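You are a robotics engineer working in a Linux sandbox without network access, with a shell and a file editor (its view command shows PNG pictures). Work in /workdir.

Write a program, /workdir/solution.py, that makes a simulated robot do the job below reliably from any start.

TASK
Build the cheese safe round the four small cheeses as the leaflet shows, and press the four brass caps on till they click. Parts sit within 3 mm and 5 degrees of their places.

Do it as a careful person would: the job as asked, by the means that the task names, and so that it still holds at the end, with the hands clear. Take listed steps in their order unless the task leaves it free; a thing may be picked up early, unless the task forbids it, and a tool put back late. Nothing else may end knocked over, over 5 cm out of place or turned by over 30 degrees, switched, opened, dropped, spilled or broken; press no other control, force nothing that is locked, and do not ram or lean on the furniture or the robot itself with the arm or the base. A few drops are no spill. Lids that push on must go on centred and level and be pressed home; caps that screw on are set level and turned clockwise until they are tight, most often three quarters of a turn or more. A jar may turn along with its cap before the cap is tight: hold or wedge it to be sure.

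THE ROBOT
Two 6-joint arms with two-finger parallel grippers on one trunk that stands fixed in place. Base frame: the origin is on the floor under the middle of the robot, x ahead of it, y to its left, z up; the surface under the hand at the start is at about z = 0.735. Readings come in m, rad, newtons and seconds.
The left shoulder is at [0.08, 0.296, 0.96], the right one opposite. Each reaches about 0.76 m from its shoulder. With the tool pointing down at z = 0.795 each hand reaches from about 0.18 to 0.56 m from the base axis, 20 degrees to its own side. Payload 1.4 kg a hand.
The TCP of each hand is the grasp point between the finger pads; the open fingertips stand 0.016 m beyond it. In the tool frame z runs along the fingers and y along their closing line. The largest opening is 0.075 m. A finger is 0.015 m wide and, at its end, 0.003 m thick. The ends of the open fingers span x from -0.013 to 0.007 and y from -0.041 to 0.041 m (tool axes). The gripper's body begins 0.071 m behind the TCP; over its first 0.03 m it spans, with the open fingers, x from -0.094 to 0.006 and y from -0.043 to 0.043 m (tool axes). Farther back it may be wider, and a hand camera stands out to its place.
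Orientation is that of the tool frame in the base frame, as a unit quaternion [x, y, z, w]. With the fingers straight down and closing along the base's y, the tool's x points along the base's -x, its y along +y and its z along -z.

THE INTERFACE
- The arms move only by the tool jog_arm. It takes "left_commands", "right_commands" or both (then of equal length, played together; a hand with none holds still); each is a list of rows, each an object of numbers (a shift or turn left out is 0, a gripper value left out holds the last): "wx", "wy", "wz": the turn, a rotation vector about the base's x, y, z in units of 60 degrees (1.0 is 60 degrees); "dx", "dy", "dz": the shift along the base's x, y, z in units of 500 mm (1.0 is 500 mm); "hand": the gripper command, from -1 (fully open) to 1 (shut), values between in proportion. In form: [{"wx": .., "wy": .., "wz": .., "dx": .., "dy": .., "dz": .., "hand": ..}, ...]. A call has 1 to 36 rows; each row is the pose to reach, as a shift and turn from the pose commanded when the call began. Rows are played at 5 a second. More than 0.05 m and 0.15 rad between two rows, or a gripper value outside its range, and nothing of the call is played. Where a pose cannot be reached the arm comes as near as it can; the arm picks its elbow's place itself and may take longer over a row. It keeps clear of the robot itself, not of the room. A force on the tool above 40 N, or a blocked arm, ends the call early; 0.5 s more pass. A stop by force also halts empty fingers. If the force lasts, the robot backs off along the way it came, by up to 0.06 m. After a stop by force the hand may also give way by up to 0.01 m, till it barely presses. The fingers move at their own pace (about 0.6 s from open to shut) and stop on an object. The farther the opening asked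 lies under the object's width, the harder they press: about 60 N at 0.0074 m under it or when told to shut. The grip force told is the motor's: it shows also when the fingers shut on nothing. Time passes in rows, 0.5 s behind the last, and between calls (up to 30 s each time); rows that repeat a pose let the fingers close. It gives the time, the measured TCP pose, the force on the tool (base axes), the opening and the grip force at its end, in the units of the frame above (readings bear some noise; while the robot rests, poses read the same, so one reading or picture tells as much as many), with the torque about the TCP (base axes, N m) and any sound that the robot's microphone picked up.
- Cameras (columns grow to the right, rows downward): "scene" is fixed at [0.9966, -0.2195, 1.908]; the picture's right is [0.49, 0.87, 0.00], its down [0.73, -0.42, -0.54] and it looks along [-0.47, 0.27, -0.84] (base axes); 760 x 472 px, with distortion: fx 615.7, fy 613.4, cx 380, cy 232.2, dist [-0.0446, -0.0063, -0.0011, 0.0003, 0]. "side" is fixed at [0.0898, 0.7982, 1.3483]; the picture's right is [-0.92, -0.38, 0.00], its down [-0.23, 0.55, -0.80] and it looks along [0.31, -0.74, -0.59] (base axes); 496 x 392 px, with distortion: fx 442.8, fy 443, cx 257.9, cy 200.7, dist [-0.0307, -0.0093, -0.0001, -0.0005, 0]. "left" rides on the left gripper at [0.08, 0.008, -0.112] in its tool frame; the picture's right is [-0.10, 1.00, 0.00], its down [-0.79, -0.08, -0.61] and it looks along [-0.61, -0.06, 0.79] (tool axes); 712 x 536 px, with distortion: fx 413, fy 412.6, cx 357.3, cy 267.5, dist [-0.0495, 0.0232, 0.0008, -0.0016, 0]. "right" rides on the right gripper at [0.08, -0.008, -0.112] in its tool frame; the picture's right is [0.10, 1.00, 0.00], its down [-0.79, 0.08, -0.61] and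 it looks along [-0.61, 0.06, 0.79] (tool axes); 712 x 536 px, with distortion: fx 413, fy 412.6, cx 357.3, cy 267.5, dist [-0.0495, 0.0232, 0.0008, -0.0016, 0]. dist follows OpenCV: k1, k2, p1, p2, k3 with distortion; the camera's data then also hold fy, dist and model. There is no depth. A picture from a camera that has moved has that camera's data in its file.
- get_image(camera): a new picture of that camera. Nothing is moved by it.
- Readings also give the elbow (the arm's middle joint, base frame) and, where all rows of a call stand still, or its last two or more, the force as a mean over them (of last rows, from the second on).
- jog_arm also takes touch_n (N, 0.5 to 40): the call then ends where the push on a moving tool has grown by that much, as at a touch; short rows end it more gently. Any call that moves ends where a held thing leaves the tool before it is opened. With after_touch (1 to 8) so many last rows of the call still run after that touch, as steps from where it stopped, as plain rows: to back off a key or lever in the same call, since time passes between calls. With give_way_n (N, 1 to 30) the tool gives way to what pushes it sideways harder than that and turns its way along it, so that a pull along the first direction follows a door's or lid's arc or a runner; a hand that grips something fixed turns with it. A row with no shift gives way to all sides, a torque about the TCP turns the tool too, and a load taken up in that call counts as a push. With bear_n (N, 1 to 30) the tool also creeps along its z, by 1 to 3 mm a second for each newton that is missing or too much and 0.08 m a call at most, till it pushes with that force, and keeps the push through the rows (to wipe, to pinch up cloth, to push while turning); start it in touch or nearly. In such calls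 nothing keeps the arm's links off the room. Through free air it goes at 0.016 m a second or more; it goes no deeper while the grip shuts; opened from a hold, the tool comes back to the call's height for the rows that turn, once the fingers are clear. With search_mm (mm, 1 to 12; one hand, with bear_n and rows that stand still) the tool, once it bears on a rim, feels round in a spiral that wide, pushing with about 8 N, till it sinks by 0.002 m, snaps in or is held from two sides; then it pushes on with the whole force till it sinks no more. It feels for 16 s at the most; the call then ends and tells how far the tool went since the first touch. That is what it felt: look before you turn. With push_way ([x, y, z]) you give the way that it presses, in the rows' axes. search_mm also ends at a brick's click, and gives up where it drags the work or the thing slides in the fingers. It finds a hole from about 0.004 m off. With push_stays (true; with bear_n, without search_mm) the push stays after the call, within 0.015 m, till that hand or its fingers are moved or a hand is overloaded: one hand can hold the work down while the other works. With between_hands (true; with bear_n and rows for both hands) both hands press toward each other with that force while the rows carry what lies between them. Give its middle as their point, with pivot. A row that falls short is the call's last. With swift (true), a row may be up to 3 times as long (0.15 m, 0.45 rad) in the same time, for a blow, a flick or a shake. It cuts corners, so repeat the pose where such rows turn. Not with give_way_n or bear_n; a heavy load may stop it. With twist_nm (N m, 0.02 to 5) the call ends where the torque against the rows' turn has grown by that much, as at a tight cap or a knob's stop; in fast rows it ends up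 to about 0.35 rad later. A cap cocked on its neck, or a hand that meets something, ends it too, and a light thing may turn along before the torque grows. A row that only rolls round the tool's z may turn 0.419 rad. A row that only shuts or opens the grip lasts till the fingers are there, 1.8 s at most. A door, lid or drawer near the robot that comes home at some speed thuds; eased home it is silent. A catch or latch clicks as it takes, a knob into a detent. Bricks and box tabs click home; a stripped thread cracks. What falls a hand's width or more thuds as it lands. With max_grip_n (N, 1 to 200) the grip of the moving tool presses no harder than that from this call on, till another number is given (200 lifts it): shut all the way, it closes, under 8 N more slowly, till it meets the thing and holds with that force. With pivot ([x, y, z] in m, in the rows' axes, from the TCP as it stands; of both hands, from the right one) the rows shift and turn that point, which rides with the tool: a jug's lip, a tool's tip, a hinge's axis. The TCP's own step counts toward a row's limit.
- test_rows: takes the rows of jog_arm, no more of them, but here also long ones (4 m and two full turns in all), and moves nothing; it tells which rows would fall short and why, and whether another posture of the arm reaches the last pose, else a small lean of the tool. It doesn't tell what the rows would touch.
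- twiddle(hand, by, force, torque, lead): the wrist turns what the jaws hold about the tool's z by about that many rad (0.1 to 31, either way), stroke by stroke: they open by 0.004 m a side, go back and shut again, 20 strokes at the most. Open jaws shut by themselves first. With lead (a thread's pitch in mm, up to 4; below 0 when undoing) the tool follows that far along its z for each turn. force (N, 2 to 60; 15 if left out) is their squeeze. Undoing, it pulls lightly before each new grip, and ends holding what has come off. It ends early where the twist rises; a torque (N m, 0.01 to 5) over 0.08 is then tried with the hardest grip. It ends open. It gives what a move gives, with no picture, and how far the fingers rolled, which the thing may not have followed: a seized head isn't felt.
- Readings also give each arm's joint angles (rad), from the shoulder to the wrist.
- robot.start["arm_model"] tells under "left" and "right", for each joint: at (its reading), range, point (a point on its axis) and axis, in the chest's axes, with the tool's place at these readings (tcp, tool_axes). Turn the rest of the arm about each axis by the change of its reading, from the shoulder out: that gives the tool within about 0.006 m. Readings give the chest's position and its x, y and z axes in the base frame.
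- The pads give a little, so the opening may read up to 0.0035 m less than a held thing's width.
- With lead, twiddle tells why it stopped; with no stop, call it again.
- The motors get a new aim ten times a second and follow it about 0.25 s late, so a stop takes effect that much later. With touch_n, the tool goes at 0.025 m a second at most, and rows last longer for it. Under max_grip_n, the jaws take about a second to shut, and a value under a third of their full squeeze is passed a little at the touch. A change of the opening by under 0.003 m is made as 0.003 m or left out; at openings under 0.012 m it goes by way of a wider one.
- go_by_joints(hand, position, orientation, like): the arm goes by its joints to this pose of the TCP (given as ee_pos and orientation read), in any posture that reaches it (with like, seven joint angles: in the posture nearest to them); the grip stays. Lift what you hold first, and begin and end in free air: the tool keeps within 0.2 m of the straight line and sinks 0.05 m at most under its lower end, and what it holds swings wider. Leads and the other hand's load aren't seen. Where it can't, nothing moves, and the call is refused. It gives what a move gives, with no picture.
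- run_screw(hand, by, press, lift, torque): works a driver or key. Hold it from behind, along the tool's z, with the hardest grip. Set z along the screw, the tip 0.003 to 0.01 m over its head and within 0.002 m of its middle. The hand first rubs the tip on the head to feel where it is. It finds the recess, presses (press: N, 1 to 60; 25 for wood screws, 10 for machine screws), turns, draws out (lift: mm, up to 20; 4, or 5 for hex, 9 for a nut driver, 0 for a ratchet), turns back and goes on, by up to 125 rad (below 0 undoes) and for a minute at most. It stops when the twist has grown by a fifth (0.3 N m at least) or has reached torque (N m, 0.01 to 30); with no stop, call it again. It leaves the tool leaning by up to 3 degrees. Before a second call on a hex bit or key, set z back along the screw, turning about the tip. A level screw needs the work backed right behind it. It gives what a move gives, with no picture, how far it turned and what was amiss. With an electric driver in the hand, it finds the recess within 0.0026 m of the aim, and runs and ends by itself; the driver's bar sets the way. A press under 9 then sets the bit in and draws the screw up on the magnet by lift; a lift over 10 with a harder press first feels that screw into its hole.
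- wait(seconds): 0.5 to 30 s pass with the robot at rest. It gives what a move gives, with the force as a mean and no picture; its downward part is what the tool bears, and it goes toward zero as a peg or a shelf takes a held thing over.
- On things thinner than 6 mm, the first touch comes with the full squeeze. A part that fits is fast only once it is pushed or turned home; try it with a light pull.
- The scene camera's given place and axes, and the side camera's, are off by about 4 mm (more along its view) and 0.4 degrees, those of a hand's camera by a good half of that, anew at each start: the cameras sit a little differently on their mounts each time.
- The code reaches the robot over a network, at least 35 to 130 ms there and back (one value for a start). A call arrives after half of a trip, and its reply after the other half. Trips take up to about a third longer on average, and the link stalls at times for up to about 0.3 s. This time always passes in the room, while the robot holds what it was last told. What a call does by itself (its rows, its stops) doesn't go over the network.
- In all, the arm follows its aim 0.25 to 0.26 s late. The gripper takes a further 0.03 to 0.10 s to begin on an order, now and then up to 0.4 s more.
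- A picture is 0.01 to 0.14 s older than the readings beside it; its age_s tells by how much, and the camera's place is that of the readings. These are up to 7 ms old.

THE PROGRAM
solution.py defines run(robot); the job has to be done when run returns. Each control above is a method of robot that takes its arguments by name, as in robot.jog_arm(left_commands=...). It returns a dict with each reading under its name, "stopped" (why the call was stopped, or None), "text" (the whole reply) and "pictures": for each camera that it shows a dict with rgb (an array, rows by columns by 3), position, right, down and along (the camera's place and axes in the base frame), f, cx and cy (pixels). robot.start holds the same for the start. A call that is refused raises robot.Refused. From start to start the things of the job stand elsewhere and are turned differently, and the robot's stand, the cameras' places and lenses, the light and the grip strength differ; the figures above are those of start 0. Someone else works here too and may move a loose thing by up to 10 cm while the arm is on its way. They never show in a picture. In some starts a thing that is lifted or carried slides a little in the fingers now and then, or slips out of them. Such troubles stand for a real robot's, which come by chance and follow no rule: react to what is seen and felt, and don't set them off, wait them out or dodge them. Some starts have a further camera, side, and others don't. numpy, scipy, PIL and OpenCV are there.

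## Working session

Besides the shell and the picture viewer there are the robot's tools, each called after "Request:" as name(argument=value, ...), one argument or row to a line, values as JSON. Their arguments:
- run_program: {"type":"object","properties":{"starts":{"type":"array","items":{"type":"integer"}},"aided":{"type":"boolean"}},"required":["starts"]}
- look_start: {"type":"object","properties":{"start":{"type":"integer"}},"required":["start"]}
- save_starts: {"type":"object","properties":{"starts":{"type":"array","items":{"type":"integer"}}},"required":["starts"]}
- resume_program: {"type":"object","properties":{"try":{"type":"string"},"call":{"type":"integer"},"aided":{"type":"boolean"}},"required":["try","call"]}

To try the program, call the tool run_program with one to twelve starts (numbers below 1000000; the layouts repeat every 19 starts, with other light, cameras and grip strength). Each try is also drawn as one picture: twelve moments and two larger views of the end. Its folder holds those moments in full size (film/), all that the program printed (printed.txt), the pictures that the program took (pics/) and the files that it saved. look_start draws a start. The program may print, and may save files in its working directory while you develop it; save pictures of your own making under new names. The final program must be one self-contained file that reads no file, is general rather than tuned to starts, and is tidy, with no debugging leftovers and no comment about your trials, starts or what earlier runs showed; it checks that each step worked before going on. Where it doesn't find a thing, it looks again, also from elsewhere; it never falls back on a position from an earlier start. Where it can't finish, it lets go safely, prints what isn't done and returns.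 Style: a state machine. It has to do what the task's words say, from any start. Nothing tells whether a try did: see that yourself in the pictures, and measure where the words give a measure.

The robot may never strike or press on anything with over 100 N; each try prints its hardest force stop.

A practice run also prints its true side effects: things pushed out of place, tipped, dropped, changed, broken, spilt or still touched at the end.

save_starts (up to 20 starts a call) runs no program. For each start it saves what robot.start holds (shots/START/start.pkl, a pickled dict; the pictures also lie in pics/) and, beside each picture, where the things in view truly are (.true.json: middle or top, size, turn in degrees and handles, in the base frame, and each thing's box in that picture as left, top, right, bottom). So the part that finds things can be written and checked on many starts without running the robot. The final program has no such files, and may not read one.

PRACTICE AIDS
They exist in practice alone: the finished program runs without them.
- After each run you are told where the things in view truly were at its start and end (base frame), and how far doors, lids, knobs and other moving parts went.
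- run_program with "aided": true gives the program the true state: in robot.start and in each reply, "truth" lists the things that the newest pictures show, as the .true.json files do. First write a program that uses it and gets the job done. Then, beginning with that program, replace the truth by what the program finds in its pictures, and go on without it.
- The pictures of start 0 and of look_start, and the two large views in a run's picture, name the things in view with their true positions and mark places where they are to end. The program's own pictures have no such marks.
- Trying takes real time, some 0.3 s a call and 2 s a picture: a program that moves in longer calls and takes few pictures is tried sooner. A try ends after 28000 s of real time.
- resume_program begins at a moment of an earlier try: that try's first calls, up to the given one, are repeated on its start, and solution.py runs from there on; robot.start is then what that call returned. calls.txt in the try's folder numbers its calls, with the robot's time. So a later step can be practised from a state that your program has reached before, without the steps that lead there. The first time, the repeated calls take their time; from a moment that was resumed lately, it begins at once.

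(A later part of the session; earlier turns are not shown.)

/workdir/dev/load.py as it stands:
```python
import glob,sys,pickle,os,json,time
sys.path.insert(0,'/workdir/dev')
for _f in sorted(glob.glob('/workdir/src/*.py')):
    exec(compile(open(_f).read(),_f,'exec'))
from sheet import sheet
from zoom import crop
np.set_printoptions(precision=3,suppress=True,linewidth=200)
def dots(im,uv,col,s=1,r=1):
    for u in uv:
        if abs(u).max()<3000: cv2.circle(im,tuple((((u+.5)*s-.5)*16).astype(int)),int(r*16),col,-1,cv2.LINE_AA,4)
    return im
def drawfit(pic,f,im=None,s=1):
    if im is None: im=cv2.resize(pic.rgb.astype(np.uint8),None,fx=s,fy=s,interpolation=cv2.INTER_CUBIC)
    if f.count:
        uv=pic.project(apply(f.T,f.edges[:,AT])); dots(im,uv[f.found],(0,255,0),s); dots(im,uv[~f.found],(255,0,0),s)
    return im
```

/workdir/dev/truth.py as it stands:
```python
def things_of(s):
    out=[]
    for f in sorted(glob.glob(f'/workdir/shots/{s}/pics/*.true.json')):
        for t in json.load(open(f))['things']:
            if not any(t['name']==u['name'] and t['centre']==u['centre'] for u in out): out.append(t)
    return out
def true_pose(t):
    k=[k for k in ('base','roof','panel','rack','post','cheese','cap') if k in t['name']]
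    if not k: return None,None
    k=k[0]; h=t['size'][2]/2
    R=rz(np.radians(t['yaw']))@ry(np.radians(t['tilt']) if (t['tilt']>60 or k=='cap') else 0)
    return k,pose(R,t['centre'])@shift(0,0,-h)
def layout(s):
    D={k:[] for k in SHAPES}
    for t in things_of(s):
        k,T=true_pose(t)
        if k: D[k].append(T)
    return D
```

```bash
cd /workdir && wc -l src/*.py dev/*.py && ls runs | tail -20 && cat dev/rig.py
```

```text
    18 src/00_head.py
   103 src/10_math.py
   168 src/20_solids.py
   123 src/25_parts.py
    50 src/26_hand.py
    83 src/30_camera.py
   107 src/40_fit.py
   178 src/45_seek.py
   213 src/50_belief.py
   321 src/60_arm.py
   435 src/70_cell.py
   295 src/75_plan.py
   505 src/80_build.py
    55 dev/armfit.py
    10 dev/base.py
     3 dev/batch.py
    14 dev/calib.py
    31 dev/capfeat.py
    28 dev/capfit.py
    20 dev/caps.py
    51 dev/chain.py
     5 dev/chl.py
    11 dev/chs.py
    29 dev/det.py
    38 dev/droptest.py
     9 dev/ed.py
    54 dev/edges.py
    14 dev/err.py
    50 dev/fake.py
    30 dev/fall.py
     9 dev/fallv.py
    22 dev/feas.py
    66 dev/fingerfit.py
    45 dev/fit0.py
     6 dev/flip.py
    22 dev/geom.py
    19 dev/kin_check.py
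    75 dev/lib0.py
    16 dev/load.py
     9 dev/ortho.py
    43 dev/partfit.py
    10 dev/plot.py
    14 dev/rescue.py
   144 dev/rig.py
     9 dev/sheet.py
     9 dev/show.py
    22 dev/t.py
     3 dev/t2.py
    27 dev/t3.py
    18 dev/t4.py
    13 dev/t5.py
    18 dev/tmpmodels.py
     6 dev/tr.py
    18 dev/truth.py
    19 dev/why.py
    13 dev/zoom.py
  3726 total
038_start69
038_start71
038_start74
038_start75
039_start100
039_start101
039_start102
039_start103
039_start104
039_start105
039_start106
039_start107
039_start108
040_start103
041_start106
042_start71
043_start71
044_start71
045_start107
046_start106
# development rig: loads the sources, adds logging, state files and truth helpers
exec(open('/workdir/dev/load.py').read()); exec(open('/workdir/dev/truth.py').read())
import copy
U=np.array([1e3]*3+[1/DEG]*3)
np.set_printoptions(precision=2,suppress=True,linewidth=220)
_log=open('log.txt','w') if '/runs/' in os.getcwd() or not os.getcwd().endswith('workdir') else sys.stdout
CALLS=[0]
def log(*a): print('[%d]'%CALLS[0],*a,file=_log,flush=True)
class Counted:
    def __init__(s,r,n=0): s.r=r; s.start=r.start; s.Refused=r.Refused; CALLS[0]=n; s.last=r.start
    def __getattr__(s,k):
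        f=getattr(s.r,k)
        def g(**kw):
            out=f(**kw); CALLS[0]+=1; s.last=out; return out
        return g
def add_thing(cell,k,T,cov):
    th=next(t for t in cell.things if t.kind==k and not t.known); th.reset(T,cov); th.known=th.sure=True; cell.chart(); return th
def seed_from_truth(cell):
    for t in cell.robot.start['truth']:
        k,T=true_pose(t)
        if k:
            tilt=0.05 if k in('base','roof','rack') else 1.0 if t['tilt']==0 else 12
            A=adjoint(shift(0,0,.013*(k=='cheese')))
            add_thing(cell,k,T,A@spread(np.array([.5,.5,.3]),np.array([tilt,tilt,.01 if k in('cheese','cap') else .5]))@A.T)
ALLSHAPES=[v for k,v in SHAPES.items() if k not in('bare cap','whole post')]+[c.shape for v in CLUES.values() for c in v]+[SHAPES['whole post']]
def state_of(cell):
    nodes=cell.belief.nodes; S=[]
    for n in nodes:
        d={k:(('node',nodes.index(v)) if any(v is m for m in nodes) else v) for k,v in n.__dict__.items() if k not in('belief','cell','shape','reply','members','whole','views')}
        if hasattr(n,'members'): d['members']=[nodes.index(m) for m in n.members]
        if hasattr(n,'shape'): d['shape']=ALLSHAPES.index(n.shape)
        S.append((type(n).__name__,d))
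    return dict(cov=cell.belief.cov,nodes=S,cameras={k:nodes.index(v) for k,v in cell.cameras.items()},things=[nodes.index(t) for t in cell.things],call=CALLS[0],more={k:v for k,v in cell.__dict__.items() if k in('dropped','unseen','last_loss','snaps','ground')})
def cell_from(st,robot=None):
    cell=Cell.__new__(Cell); cell.robot=robot; cell.belief=B=Belief(); cell.rng=np.random.default_rng(0); B.cov=st['cov'].copy()
    B.nodes=[globals()[c].__new__(globals()[c]) for c,d in st['nodes']]
    for n,(c,d) in zip(B.nodes,st['nodes']):
        n.belief=B
        for k,v in d.items(): setattr(n,k,B.nodes[v[1]] if isinstance(v,tuple) and len(v)==2 and isinstance(v[0],str) and v[0]=='node' else v.copy() if isinstance(v,np.ndarray) else v)
        if c=='Arm': n.cell=cell
        if c=='Thing': n.handy=d.get('handy',False); n.shape=ALLSHAPES[n.shape]
    for n in B.nodes:
        if isinstance(n,Thing): n.glances=getattr(n,'glances',0); n.fallen=getattr(n,'fallen',False); n.views=[]; M=[B.nodes[i] for i in getattr(n,'members',[])]; n.members=[]; n.whole=None; M and n.carry(M)
        if isinstance(n,Arm) and not hasattr(n,'sent'): n.sent=n.aim
    cell.last_loss=PATCHES.mean(0); cell.snaps=0; cell.dropped=[]; cell.watched=[]; cell.ground=0.16+3*np.maximum(CHART[...,0]-.6,0)
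    cell.arms={n.side:n for n in B.nodes if isinstance(n,Arm)}; cell.left,cell.right=cell.arms['left'],cell.arms['right']
    cell.cameras={k:B.nodes[i] for k,i in st['cameras'].items()}; cell.things=[B.nodes[i] for i in st['things']]
    cell.__dict__.update(copy.deepcopy(st['more'])); cell.imagined=[]; cell.chart(); lenses(cell)
    return cell
def save(cell,name,**extra): pickle.dump(dict(state_of(cell),extra=extra),open(name,'wb'))
def name_of(cell,t): return '%s%d'%(t.kind,[u for u in cell.things if u.kind==t.kind].index(t))
_snap,_match,_study=Cell.shoot,Cell.match,Cell.study
FITS=[]
def snap(cell,cam):
    reply=cell.call('get_image',camera=cam); data=reply['pictures'][cam]; cell.pic=Picture(cam,data); cell.truth=reply.get('truth')
    if _log is not sys.stdout: save(cell,'s%04d.pkl'%CALLS[0],cam=cam,truth=cell.truth,data={k:(cv2.imencode('.png',v)[1] if k=='rgb' else v) for k,v in data.items()})
    return cell.pic
def match(cell,pic,t,more=()):
    f=_match(cell,pic,t,more); FITS.append((t,f,pose_step(inv(cell.belief.relative(cell.cameras[pic.camera],t)[0])@f.T)*U)); return f
def study(cell,pic,*wanted):
    FITS.clear(); t0=time.process_time(); seen=_study(cell,pic,*wanted); cam=pic.camera
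    log('look',cam,'%.1fs'%(time.process_time()-t0),' | '.join('%s%s n%d s%.2f x%.0f d%.1f,%.1f,%.1f r%.1f'%('' if seen.get(t) else '!',name_of(cell,t),f.count,f.share,f.surprise,*d[:3],np.linalg.norm(d[3:])) for t,f,d in FITS))
    im=cv2.resize(pic.rgb.astype(np.uint8),None,fx=1.5,fy=1.5,interpolation=cv2.INTER_CUBIC)
    for t,f in {t:f for t,f,d in FITS}.items(): drawfit(pic,f,im,1.5)
    cell.overlay=im
    if _log is not sys.stdout: cv2.imwrite('l%04d.jpg'%CALLS[0],im[:,:,::-1])
    return seen
Cell.shoot=Cell.snap=snap; Cell.match,Cell.study=match,study
def replay(path):
    st=pickle.load(open(path,'rb')); cell=cell_from(st); d=dict(st['extra']['data']); d['rgb']=cv2.imdecode(d['rgb'],1)
    class R:
        def get_image(s,camera): return {'pictures':{camera:d}}
    cell.robot=R(); return cell,st['extra']['cam']
def resume(robot,path):
    st=pickle.load(open(glob.glob('/workdir/runs/'+path)[0],'rb')); return cell_from(st,Counted(robot,st['call'])),st['extra']
note=log
def lenses(cell):
    st=pickle.load(open('/workdir/shots/0/start.pkl','rb')); cell.lenses={k:Picture(k,v) for k,v in st['pictures'].items()}
def save_builder(b,state):
    cell=b.cell; ix=lambda t: None if t is None else cell.things.index(t); P=sum(b.steps,[]) if b.steps else []
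    d={k:v for k,v in b.__dict__.items() if k not in('cell','steps','move','arm','thing','how','glances','resume')}
    H=lambda h:[k for k in HANDLING if HANDLING[k] is h][0]
    m=None if not b.move else {k:(v.side if k=='arm' else ix(v) if k=='thing' else H(v) if k=='how' else (P.index(v) if v in P else ('slot',ix(v.carrier.thing),v.local) if isinstance(v,Slot) else v and v.poses) if k=='place' else v) for k,v in b.move.__dict__.items()}
    save(cell,'b%04d.pkl'%CALLS[0],state=state.__name__,placed=[ix(p.thing) for p in P],done=[p.done for p in P],presses=[p.presses for p in P],resume=b.resume.__name__,now=(b.arm and b.arm.side,ix(b.thing),b.how and H(b.how)),move=m,rest=d)
def load_builder(robot,path):
    cell,ex=resume(robot,path); b=Builder(cell); b.__dict__.update(ex['rest']); b.steps=places(cell.known('base')[0]) if ex['placed'] else []; P=sum(b.steps or [],[])
    for p,i in zip(P,ex['placed']): p.thing=None if i is None else cell.things[i]
    for p,d in zip(P,ex.get('done',[])): p.done=d
    for p,d in zip(P,ex.get('presses',[])): p.presses=d
    if 'done' not in ex:
        for p in P:
            if p.thing: p.fill(p.thing,min(p.seats(),key=lambda T:apart(T,p.thing.T)[1]))
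    b.resume=getattr(b,ex.get('resume','choose'))
    if ex['move']:
        b.move=m=Move.__new__(Move); m.__dict__.update(ex['move']); m.arm=b.arm=cell.arms[m.arm]; m.thing=b.thing=cell.things[m.thing]
        m.place=P[m.place] if isinstance(m.place,int) else None if m.place is None else Slot(cell.things[m.place[1]],m.place[2]) if isinstance(m.place,tuple) else Station(m.place); m.how=b.how=HANDLING[m.how]
    if ex.get('now') and ex['now'][0]: b.arm,b.thing,b.how=cell.arms[ex['now'][0]],cell.things[ex['now'][1]],HANDLING[ex['now'][2]]
    return b,getattr(b,ex['state'])
def describe(b):
    m=b.move; a=["move",b.thing.kind,b.arm.side,round(m.cost,1),b.thing.T[:3,3],type(m.place).__name__,"tilt",round(lean(b.thing.T@m.grip@pose(DOWN))/DEG)]
    return a+([round(lean(b.seat()@m.hold@pose(DOWN))/DEG),b.seat()[:3,3],m.grip[:3,3]/MM,m.short] if m.place else ['STROKE',m.way*1e3,'bank',np.arcsin((b.thing.T@m.grip)[2,1])/DEG])
def true_error(b):
    "error of the estimated part against its carrier, in the seat's axes (aided runs)"
    tr=getattr(b.cell,'truth',None); t=b.thing; base=b.cell.known('base')[0]
    if not tr: return ''
    B=[u for u in tr if 'base' in u['name']]; M=[u for u in tr if t.kind in u['name']]
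    if not B or not M: return ''
    Bt=true_pose(B[0])[1]; Bt=min(Bt@about_z(4),key=lambda T:apart(T,base.T)[1]); E=Bt@inv(base.T)@t.T; u=min(M,key=lambda u:np.linalg.norm(u['centre']-E[:3,3]))
    d=(apply(E,(0,0,u['size'][2]/2))-u['centre'])@(Bt@inv(base.T)@b.seat())[:3,:3]/MM
    if np.linalg.norm(d)>40: return ''
    return 'ERR %.1f %.1f %.1f yaw %.1f tilt %.1f/%.1f'%(*d,wrap(heading(E[:3,0])-u['yaw']*DEG,np.pi/2)/DEG*(t.kind not in('cheese','cap')),lean(E)/DEG,u['tilt'])
def drive(b,state,stop=lambda b,s:False,most=8,steps=MOST_STEPS):
    for _ in range(steps):
        save_builder(b,state); log('==',state.__name__)
        if stop(b,state): return
        try: state=state()
        except Trouble as e:
            log('TROUBLE',e); print('T',CALLS[0],str(e)[:60]); b.mishaps+=1; b.retries+=1; state=b.recover
        b.weary=b.mishaps>=most
        if state is None or b.weary and not (b.arm and b.arm.held) or b.mishaps>most+8: break
    log('== end'); b.finish()
def compare(cell,n):
    D=layout(n%19); out=[]; B=cell.known('base')
    for k,c in KIT.items():
        K=cell.known(k)
        if len(K)<c: out.append('MISS %s x%d'%(k,c-len(K)))
        out+=['UNSURE '+k for t in K if not t.sure]
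        for T in D.get(k,[]):
            if not K: continue
            m=SHAPES[k].middle; t=min(K,key=lambda t:np.linalg.norm(apply(t.T,m)-apply(T,m))); d=apply(t.T,m)-apply(T,m)
            if B: d-=(B[0].T[:3,3]-D['base'][0][:3,3])*[1,1,0]
            e=np.linalg.norm(d)*1000
            a=np.degrees(np.arccos(np.clip(t.T[:3,2]@T[:3,2],-1,1))) if k=='cap' else abs(lean(t.T)/DEG-[u['tilt'] for u in things_of(n%19) if 'cheese' in u['name'] and np.linalg.norm(u['centre']-apply(T,m))<.005][0]) if k=='cheese' else abs(wrap(heading(t.T[:3,0])-heading(T[:3,0]),np.pi if k in('rack','panel') else np.pi/2))/DEG
            if e>5 or a>(8 if k in('cap','cheese') else 2): out.append('%s e%.0f a%.0f'%(k,e,a))
    return out
def which(cell):
    B=cell.known('base')[0].T[:2,3]; R=cell.known('roof')[0].T[:2,3]
    return min(range(19),key=lambda n:np.linalg.norm(layout(n)['base'][0][:2,3]-B)+np.linalg.norm(layout(n)['roof'][0][:2,3]-R))
_call=Cell.call
def spy(cell,control,**kw):
    r=_call(cell,control,**kw); cell.last_truth=r.get('truth')
    if r.get('heard'): log('HEARD',r['heard'])
    return r
Cell.call=spy
```

```bash
cd /workdir && cat src/00_head.py src/10_math.py src/20_solids.py src/25_parts.py src/26_hand.py
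```

```text
"""Build the little cheese safe: rack, cheeses, posts, panels, roof and caps, in the leaflet's order."""
import collections
import contextlib
import functools
import itertools
from types import SimpleNamespace

import cv2
import numpy as np
from scipy.spatial import ConvexHull
from scipy.spatial.transform import Rotation

MM = 0.001
DEG = np.pi / 180
UP = np.array([0.0, 0.0, 1.0])
SIDES = ("left", "right")
TABLE = 0.735


# ---------------------------------------------------------------- rigid motions
# A pose is a 4 x 4 matrix. A small change of one is six numbers: a shift, then a turn.

def unit(v):
    v = np.asarray(v, float)
    return v / (np.linalg.norm(v, axis=-1, keepdims=True) + 1e-12)


def rot(v):
    return cv2.Rodrigues(np.asarray(v, float))[0]


def rotvec(R):
    return Rotation.from_matrix(R).as_rotvec()


def turn_about(axis, angle):
    """The turn about the x, y or z axis; for many angles, many turns."""
    i, j = (axis + 1) % 3, (axis + 2) % 3
    R = np.zeros(np.shape(angle) + (3, 3))
    R[..., axis, axis], R[..., i, i], R[..., j, j] = 1, np.cos(angle), np.cos(angle)
    R[..., j, i], R[..., i, j] = np.sin(angle), -np.sin(angle)
    return R


rx, ry, rz = (functools.partial(turn_about, axis) for axis in range(3))


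def pose(R=None, p=(0, 0, 0)):
    R, p = np.eye(3) if R is None else R, np.asarray(p, float)
    T = np.zeros(np.broadcast_shapes(R.shape[:-2], p.shape[:-1]) + (4, 4))
    T[..., :3, :3], T[..., :3, 3], T[..., 3, 3] = R, p, 1
    return T


def about_z(count):
    return pose(rz(np.arange(count) * 2 * np.pi / count))


def shift(x, y, z):
    return pose(None, (x, y, z))


def moved(T, d):
    return pose(T[..., :3, :3], T[..., :3, 3] + d)


def inv(T):
    R = np.swapaxes(T[..., :3, :3], -1, -2)
    return pose(R, -(R @ T[..., :3, 3:])[..., 0])


def apply(T, P):
    return np.asarray(P) @ np.swapaxes(T[..., :3, :3], -1, -2) + (T[:3, 3] if T.ndim == 2 else T[..., None, :3, 3])


def step_pose(d):
    return pose(rot(d[3:]), d[:3])


def pose_step(T):
    return np.r_[T[:3, 3], rotvec(T[:3, :3])]


def between(A, B, share):
    """The pose that share of the straight way from A to B."""
    turn = rot(rotvec(B[:3, :3] @ A[:3, :3].T) * share)
    return pose(turn @ A[:3, :3], A[:3, 3] + (B[:3, 3] - A[:3, 3]) * share)


def apart(A, B):
    """Distance and angle between two poses."""
    d = pose_step(inv(A) @ B)
    return np.linalg.norm(d[:3]), np.linalg.norm(d[3:])


def adjoint(T):
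    """Carries a small change from the axes of T into the axes that T is given in."""
    R, (x, y, z) = T[:3, :3], T[:3, 3]
    A = np.zeros((6, 6))
    A[:3, :3] = A[3:, 3:] = R
    A[:3, 3:] = np.array([[0, -z, y], [z, 0, -x], [-y, x, 0]]) @ R
    return A


def spread(shifts, turns):
    """Covariance of a pose from its standard deviations in mm and degrees."""
    return np.diag(np.r_[np.ones(3) * shifts * MM, np.ones(3) * turns * DEG] ** 2)


def heading(v):
    return np.arctan2(v[..., 1], v[..., 0])


def wrap(a, period=2 * np.pi):
    return (a + period / 2) % period - period / 2


def lean(T):
    """Angle between the z axis of a pose and the vertical."""
    return np.arccos(np.clip(T[..., 2, 2], -1, 1))


# ---------------------------------------------------------------- solids and edges

class Solid:
    """A convex body, kept as its corners and the planes of its faces."""

    def __init__(self, corners):
        self.corners = np.asarray(corners, float)
        planes = np.unique(np.round(ConvexHull(self.corners).equations, 6), axis=0)
        self.normals, self.offsets = planes[:, :3], planes[:, 3]
        self.middle = (self.corners.min(0) + self.corners.max(0)) / 2
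        self.radius = np.linalg.norm(self.corners - self.middle, axis=1).max()

    def gap(self, P):
        """How far points lie outside (never more than truly); negative inside."""
        return (P @ self.normals.T + self.offsets).max(-1)

    def hides(self, eye, P, margin):
        """Which points have this body, grown by margin, between them and the eye."""
        start = self.normals @ eye + self.offsets - margin
        rate = (P - eye) @ self.normals.T
        t = -start / np.where(np.abs(rate) < 1e-12, 1e-12, rate)
        enter = np.where(rate < 0, t, 0).max(1)
        return enter < np.minimum(np.where(rate >= 0, t, 1).min(1), 1)


def box(x, y, z):
    """A block from three ranges in mm; a single number is a half width about zero."""
    ranges = [(-v, v) if np.isscalar(v) else v for v in (x, y, z)]
    return Solid(np.array(list(itertools.product(*ranges))) * MM)


def drum(*rings, at=(0, 0), sides=12):
    """A turned body from (radius, height) pairs in mm."""
    a = np.arange(sides) * 2 * np.pi / sides
    return Solid(np.array([(at[0] + r * np.cos(t), at[1] + r * np.sin(t), z) for r, z in rings for t in a]) * MM)


# An edge sample is one row: its place, the edge's direction, the way into the face that it bounds,
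# that face's normal (zero for an outline that is seen from all round) and the cue that it shows in.
AT, ALONG, INWARD, FACING, CUE = slice(0, 3), slice(3, 6), slice(6, 9), slice(9, 12), 12
WHITE, GREEN, LIGHT, BRASS, DARK, ANY, GLOSSY, SHINY = range(8)     # the last two: green and brass that glare may wash out


def samples(P, along, inward, facing, cue):
    P = np.atleast_2d(P)
    parts = [np.broadcast_to(v, P.shape) for v in (P, unit(along), unit(inward), facing)]
    return np.c_[np.hstack(parts), np.full(len(P), cue)]


def line(a, b, inward, facing, cue, pitch=5.0):
    """Samples along a straight edge, given in mm."""
    a, b = np.array(a, float), np.array(b, float)
    length = np.linalg.norm(b - a)
    end = min(0.25, 2.0 / length)
    t = np.linspace(end, 1 - end, max(2, int(length / pitch)))[:, None]
    return samples((a + (b - a) * t) * MM, b - a, inward, facing, cue)


CORNERS = np.array([(1, 1), (-1, 1), (-1, -1), (1, -1)])


def oblong(half_x, half_y, z, cue, at=(0, 0), hole=False, pitch=5.0):
    """Samples round a level rectangle that faces up, or round a hole in such a face."""
    K = np.c_[CORNERS * (half_x, half_y) + at, np.full(4, z)]
    return np.vstack([line(a, b, np.cross(UP, b - a) * (-1 if hole else 1), UP, cue, pitch)
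                      for a, b in zip(K, np.roll(K, -1, 0))])


def circle(radius, z, cue, at=(0, 0), hole=False, count=16, facing=UP):
    a = (np.arange(count) + 0.5) * 2 * np.pi / count
    out = np.c_[np.cos(a), np.sin(a), 0 * a]
    return samples((out * radius + (*at, z)) * MM, np.cross(UP, out), out if hole else -out, facing, cue)



def rim(solid, eye, cue, pitch=4.0):
    """Samples along the outline that a convex body shows to an eye."""
    view = unit(solid.middle - eye)
    across = unit(np.cross(view, np.eye(3)[np.abs(view).argmin()]))
    rays = solid.corners - eye
    flat = rays @ np.c_[across, np.cross(view, across)] / np.maximum(rays @ view, 1e-3)[:, None]
    K = solid.corners[cv2.convexHull((flat * 1000).astype(np.float32), returnPoints=False).ravel()]
    sides = np.roll(K, -1, 0) - K
    ends = np.r_[0, np.cumsum(np.linalg.norm(sides, axis=1))]
    s = np.linspace(0, ends[-1], max(36, int(ends[-1] / (pitch * MM))), endpoint=False) + 0.7 * MM
    k = np.minimum(np.searchsorted(ends, s, side="right") - 1, len(K) - 1)
    P = K[k] + unit(sides[k]) * (s - ends[k])[:, None]
    return samples(P, sides[k], solid.middle - P, (0, 0, 0), cue)


class Shape:
    """A part's look: solids that take up room and hide things, fixed edges, and bodies seen by their outline.
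    An edge shows in green only where none of the painted solids lies behind it."""

    def __init__(self, solids, edges=(), rims=(), rough=0.25, painted=()):
        self.solids, self.rims, self.rough, self.painted = solids, rims, rough * MM, painted
        self.edges = np.vstack([np.zeros((0, 13)), *edges])
        corners = np.vstack([s.corners for s in solids])
        self.low, self.high = corners.min(0), corners.max(0)
        self.middle, self.radius = (self.low + self.high) / 2, np.linalg.norm(self.high - self.low) / 2

    def hides(self, eye, P, margin):
        return np.any([s.hides(eye, P, margin) for s in self.solids], 0)

    def seen_from(self, eye):
        """The edges that an eye, given in the part's axes, could see if nothing else were there."""
        facing = self.edges[:, FACING]
        front = ((unit(eye - self.edges[:, AT]) * facing).sum(1) > 0.12) | ~facing.any(1)

        def backed(E, solids):
            behind = eye + (E[:, AT] - 0.5 * MM * E[:, INWARD] - eye) * 3
            return np.any([np.zeros(len(E), bool)] + [s.hides(eye, behind, 0) for s in solids], 0)

        E = np.vstack([self.edges[front]] + [rim(solid, eye, cue) for solid, cue in self.rims])
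        E[backed(E, self.painted), CUE] = ANY
        return E[~self.hides(eye, E[:, AT], -0.3 * MM)]

    def gap(self, P, far):
        """How far points lie outside; beyond far, a rough answer is enough."""
        gap = np.linalg.norm(np.maximum(np.maximum(self.low - P, P - self.high), 0), axis=-1)
        near = gap < far
        if near.any():
            exact = np.min([s.gap(P[near]) for s in self.solids], 0)
            gap[near] = np.where(gap[near] > 0, np.maximum(gap[near], exact), exact)
        return gap

    def balls(self):
        """Points all over its surface, as balls of no size."""
        grids = [np.linspace(a, b, int((b - a) / 0.012) + 2) for a, b in zip(self.low, self.high)]
        P = np.array(list(itertools.product(*grids)))
        gap = self.gap(P, 1)
        P = np.vstack([P[(gap < 1e-4) & (gap > -0.006)]] + [s.corners[::1 + len(s.corners) // 24] for s in self.solids])
        return np.c_[P, np.zeros(len(P))]


def placed(T, balls):
    P = apply(T, balls[:, :3])
    return np.concatenate([P, np.broadcast_to(balls[:, 3:], P.shape[:-1] + (1,))], -1)


def clearance(balls, obstacles, far=0.04):
    """For each set of balls, the least gap to the (pose, shape) obstacles, told up to far."""
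    P, radius = balls[..., :3], balls[..., 3]
    low, high = (P - radius[..., None]).min(1), (P + radius[..., None]).max(1)
    least = np.full(len(balls), far)
    for T, shape in obstacles:
        middle, half = apply(T, shape.middle), np.abs(T[:3, :3]) @ (shape.high - shape.low) / 2 + far
        near = np.all((low < middle + half) & (high > middle - half), 1)
        if near.any():
            gap = shape.gap(apply(inv(T), P[near]), far + radius[near]) - radius[near]
            least[near] = np.minimum(least[near], gap.min(1))
    return least


def hidden(blockers, P, margin=1.5 * MM):
    """Which points, given in a camera's axes, lie behind a blocker; each comes with the camera's pose in its axes."""
    out = np.zeros(len(P), bool)
    rays, ranges = unit(P), np.linalg.norm(P, axis=1)
    for T, shape in blockers:
        middle = apply(inv(T), shape.middle)
        nearest = rays * np.clip(rays @ middle, 0, ranges)[:, None]
        near = ~out & (np.linalg.norm(nearest - middle, axis=1) < shape.radius + margin)
        if near.any():
            short = P[near] - rays[near] * 2.5 * margin
            out[near] = shape.hides(T[:3, 3], apply(T, short), margin if shape.hides(T[:3, 3], T[None, :3, 3], margin)[0] == 0 else 0)
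    return out


# ---------------------------------------------------------------- the kit
# Sizes are in mm. Each part's origin is the middle of its foot, with z up as it stands in the safe.

SOCKET, RING, RECESS, BASE_TOP, SHOULDER, POST_TOP, DECK, PLATE = 70, 30, 7, 28, 15, 125, 9, 11


def carried(E, T):
    """Edge samples moved by a pose."""
    return np.c_[apply(T, E[:, AT]), (E[:, 3:CUE].reshape(-1, 3) @ T[:3, :3].T).reshape(-1, 9), E[:, CUE]]


def all_round(edges, turns=(0, 1, 2, 3)):
    """Edge samples repeated at quarter turns about z."""
    return [carried(np.vstack(edges), pose(rz(k * np.pi / 2))) for k in turns]


def base_shape():
    slab = Solid(np.array([(*(c * r), z) for c in CORNERS for r, z in ((88, 0), (90, 2.6), (90, 27.8), (89.8, BASE_TOP))]) * MM)
    sockets = [oblong(6.35, 6.35, BASE_TOP, WHITE, at=SOCKET * c, hole=True, pitch=2.5) for c in CORNERS]
    brim = line((90, -90, 27), (90, 90, 27), -UP, (1, 0, 0), DARK, 12)
    return Shape([box(90, 90, (0, BASE_TOP - RECESS))]
                 + [box(90, (56.5 * s, 90 * s), (0, BASE_TOP)) for s in (1, -1)]
                 + [box((56.5 * s, 90 * s), 90, (0, BASE_TOP)) for s in (1, -1)],
                 [oblong(56.5, 56.5, BASE_TOP, LIGHT, hole=True, pitch=7)] + sockets + all_round([brim]), [(slab, WHITE)])


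def rack_shape():
    middles = np.arange(-5, 6) * 10.4
    slats = np.vstack([line((-55, y, DECK), (55, y, DECK), (0, -1, 0), UP, LIGHT if y < 55 else ANY, 9) for y in middles + 3.5])
    slats = slats[np.abs(np.linalg.norm(np.abs(slats[:, :2]) / MM - RING, axis=1) - 23) > 5]
    ends = [line((55.6, y - 3, DECK), (55.6, y + 3, DECK), (-1, 0, 0), UP, ANY)[:1] for y in middles]
    out = circle(1 / MM, 0, BRASS, count=20)[:, AT]
    rings = [samples((out * r + (RING, RING, z)) * MM, np.cross(UP, out), out * (22.9 - r) + UP * (11.5 - z), out * side, BRASS)
             for r, z, side in ((23.8, DECK, 1), (22, 14, 1), (22, DECK, -1), (23.8, 14, -1))]
    peg = drum((7, DECK), (7, 46), (4.5, 49), sides=16)
    return Shape([box(55.5, 55.5, (0, DECK)), peg], all_round([slats] + ends, (0, 2)) + all_round(rings))


def cheese_shape(cue):
    body = drum((18.3, 0), (20.5, 8), (20.5, 18), (18.3, 26), sides=20)
    return Shape([body], [circle(18.2, 26, ANY, count=16)], [(body, cue)], rough=0.7)


def post_shape(whole):
    out, edges = (1, 0, 0), [line((11, 11, SHOULDER), (11, 11, POST_TOP), (-1, -1, 0), (0, 0, 0), ANY, 8)]
    for s in (1, -1):
        edges += [line((11, 3.2 * s, SHOULDER), (11, 3.2 * s, POST_TOP), (0, s, 0), out, LIGHT, 8),
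                  line((11, 3.2 * s, POST_TOP), (11, 11 * s, POST_TOP), (-1, 0, 0), UP, ANY),
                  line((11, 3.2 * s, POST_TOP), (6, 3.2 * s, POST_TOP), (0, s, 0), UP, ANY),
                  line((11, 3.2 * s, SHOULDER), (11, 11 * s, SHOULDER), UP, out, ANY, 2.5)]
    pin, foot = drum((3.9, POST_TOP), (3.9, 145.6), (1.8, 148), sides=16), box(6, 6, (0, SHOULDER))
    return Shape([box(11, 11, (SHOULDER, POST_TOP)), foot, pin], all_round(edges), [(pin, BRASS)] + [(foot, ANY)] * whole)


def panel_shape():
    half, tip, top, edges = 58.25, 63.5, 109, []
    pane = np.array([(46.3, 6, 13.5), (46.3, 6, 96), (-46.3, 6, 96), (-46.3, 6, 13.5)])
    for s in (1, -1):
        face, end, back = np.array([0, s, 0]), np.array([1, 0, 0]), (0, -s, 0)
        edges += [line((0, 6 * s, top), (half, 6 * s, top), back, UP, GREEN, 7),
                  line((half, 6 * s, top), (half, 2 * s, top), -end, UP, GREEN),
                  line((0, 6 * s, 0), (half, 6 * s, 0), UP, face, GREEN, 7)]
        for x, y in ((half, 6 * s), (tip, 2.55 * s)):
            edges += [line((x, y, 5), (x, y, top - 5), *sides, GREEN, 11) for sides in ((back, end), (-end, face))]
    edges += [line(a, b, np.cross((0, 1, 0), b - a), (0, 1, 0), GREEN, 9) for a, b in zip(pane, np.roll(pane, -1, 0))]
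    bars = [box(half, 6, (0, 13)), box(half, 6, (96, top))]
    bars += [box((a * s, b * s), thick, (0, top)) for s in (1, -1) for a, b, thick in ((46.3, half, 6), (half, tip, 2.55))]
    return Shape(bars + [box(half, 0.2, (0, top))], all_round(edges, (0, 2)), painted=bars)


def roof_shape():
    hip = Solid(np.array([(*(c * r), z) for c in CORNERS for r, z in ((56, PLATE), (45.1, 23))]) * MM)
    knob = drum((10, 31), (13, 35), (13, 44), (11.5, 47), (6, 49), sides=20)
    holes = [circle(5.1, PLATE, LIGHT, at=SOCKET * c, hole=True, count=12) for c in CORNERS]
    ridges = [line((r, -r, z), (r, r, z), inward, facing, ANY, 16) for r, z, inward, facing in
              ((86, PLATE, -UP, (1, 0, 0)), (56, PLATE, UP, unit((1, 0, 0.2))), (45.1, 23, (-1, 0, 0), unit((1, 0, 0.2))))]
    plate = box(86, 86, (0, PLATE))
    return Shape([plate, hip, drum((8, 23), (8, 31)), knob], all_round(ridges) + holes, [(plate, GLOSSY), (knob, ANY)])


def cap_shape(hole):
    body = drum((9, 0), (9, 15.4), (6.2, 20), (1, 24), sides=20)
    return Shape([body], [circle(4.9, 0, ANY, hole=True, count=10, facing=-0.3 * UP)] * hole, [(body, SHINY)])


def leaflet_shape():
    """The card leans back from its lower edge, which runs along y."""
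    corners = np.array([(0, 210, 5), (0, -210, 5), (149, -210, 262), (149, 210, 262)])
    card = Solid(np.vstack([corners, corners + (3, 0, -2)]) * MM)
    foot = box((0, 190), 210, (0, 3))
    struts = Solid(np.vstack([card.corners, foot.corners]) * (1, 0.5, 1))
    edges = [line(corners[k], corners[(k + 1) % 4], corners.mean(0) - corners[k], (0, 0, 0), ANY, 14) for k in (1, 2, 3)]
    return Shape([card, foot, struts], edges + [oblong(95, 210, 3, WHITE, at=(95, 0), pitch=10)], rough=1.5)


def slab_shape(half_x, half_y, height):
    body = box(half_x, half_y, (0, height))
    return Shape([body], [], [(body, DARK)])


SHAPES = {"base": base_shape(), "roof": roof_shape(), "panel": panel_shape(), "rack": rack_shape(), "post": post_shape(False),
          "cheese": cheese_shape(WHITE), "shaded cheese": cheese_shape(ANY), "cap": cap_shape(True), "bare cap": cap_shape(False),
          "leaflet": leaflet_shape(), "stand": slab_shape(104, 25, 21), "holder": slab_shape(96, 75, 18), "whole post": post_shape(True)}
ROWS = {"stand": ("post", [shift(k * 0.052, 0, 0.006) for k in (-1.5, -0.5, 0.5, 1.5)]),
        "holder": ("panel", [pose(rz(np.pi / 2), (k * 0.05, 0, 0.0045)) for k in (-1.5, -0.5, 0.5, 1.5)])}


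def joined(shape, parts):
    """One shape from a shape and the (pose, shape) parts that stand in it."""
    def moving(T, solid):
        return Solid(apply(T, solid.corners))

    parts = [(np.eye(4), shape), *parts]
    return Shape([moving(T, s) for T, part in parts for s in part.solids], [carried(part.edges, T) for T, part in parts],
                 [(moving(T, s), cue) for T, part in parts for s, cue in part.rims],
                 painted=[moving(T, s) for T, part in parts for s in part.painted])


def row_shape(kind):
    """A stand or holder with its four parts in it."""
    return joined(SHAPES[kind], [(T, SHAPES[ROWS[kind][0]]) for T in ROWS[kind][1]])


# ---------------------------------------------------------------- the hand
# A finger's sections, in mm along the tool's z: its rear edge's x, and its inner and outer face's y from the pad.

FINGER = np.array([(15.2, -4.5, 0, 2.6), (11.3, -8, 0, 3.2), (1.5, -17, 0, 5), (-12.2, -29, 0.8, 7.4),
                   (-30, -45.4, 1.9, 14.8), (-44, -62, 2.5, 20.7), (-57, -94, 3, 25), (-71, -94, 3, 25)])
FINGER_FRONT, WIDEST = 6.5, 0.075
MOUNTS = {"left": pose(rot([-0.49668, -0.54725, 1.60188]), [0.0795, 0.0079, -0.1112]),
          "right": pose(rot([-0.53382, -0.48385, 1.41534]), [0.0795, -0.0077, -0.112])}


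@functools.lru_cache(maxsize=None)
def hand_shape(opening_mm):
    """The gripper as it hides things from a camera, and the outline of its fingers."""
    camera = Solid(apply(pose(ry(-38 * DEG), (0.0795, 0, -0.112)), box(21, 21, (-28, -10)).corners))
    solids, edges = [box((-95, 8), 50, (-110, -68)), box((-20, 9), 50, (-75, -56)), box((0, 85), 7, (-135, -122)), camera], []
    for s in (1, -1):
        def at(x, y, z):
            return np.array([x, s * (opening_mm / 2 + y), z])
        for rows in (FINGER[:4], FINGER[3:6], FINGER[5:]):
            solids.append(Solid([at(x, y, z) * MM for z, rear, *faces in rows for x in (rear, FINGER_FRONT) for y in faces]))
        for (z0, rear0, inner0, outer0), (z1, rear1, inner1, outer1) in zip(FINGER[:5], FINGER[1:6]):
            edges.append(line(at(FINGER_FRONT, outer0, z0), at(FINGER_FRONT, outer1, z1), (0, -s, 0), (0, 0, 0), DARK, 2.5))
            if z1 > -40:
                edges.append(line(at(rear0, inner0, z0), at(rear1, inner1, z1), (0, s, 0), (0, 0, 0), DARK, 3))
        edges.append(line(at(FINGER_FRONT, 0, 15), at(-4.5, 0, 15), (0, s, 0), (0, 0, 0), DARK, 2.5))
    return Shape(solids, edges)


@functools.lru_cache(maxsize=None)
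def hand_balls(opening_mm):
    """The gripper and its camera as balls (x, y, z, radius), to keep them clear of things."""
    balls = []
    for z in (15.2, 10, 4, -3, -11, -20, -30, -42, -55, -68):
        rear, inner, outer = (np.interp(-z, -FINGER[:, 0], FINGER[:, k]) for k in (1, 2, 3))
        r = min((outer - inner) / 2, 7)
        for x in np.linspace(rear + r, FINGER_FRONT - r, int((FINGER_FRONT - rear) / (4 + r)) + 2):
            balls += [(x, s * (opening_mm / 2 + y), min(z, 15.2 - r), r) for s in (1, -1) for y in {inner + r, outer - r}]
    balls += [(x, y, -80, 13) for x in np.linspace(-82, -4, 5) for y in np.linspace(-36, 36, 5)]
    balls += [(-44, 0, z, 36) for z in (-110, -135, -160)]
    balls += [(x, 0, -123, 10) for x in (0, 20, 40, 60)] + [(87, y, -122, 18) for y in (-9, 9)]
    return np.array(balls) * MM


LIMBS = [(1, Shape([box(45, 45, (-40, 310))])), (2, Shape([box((-65, 35), 42, (-45, 290))])),
         (3, Shape([box(38, 38, (-30, 110)), box((-98, 0), 32, (42, 106))])), (5, Shape([box(32, 32, (-20, 70))]))]
LIMB_BALLS = [(k, np.array([(x, 0, z, r) for x, z, r in balls]) * MM) for k, balls in (
    (1, [(0, 130, 50), (0, 200, 50)]), (2, [(0, 0, 55), (-32, 50, 54), (-22, 115, 46), (-12, 180, 44)]),
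    (3, [(0, 0, 46), (-20, 45, 44), (-68, 74, 44)]), (4, [(0, 0, 44)]))]
```

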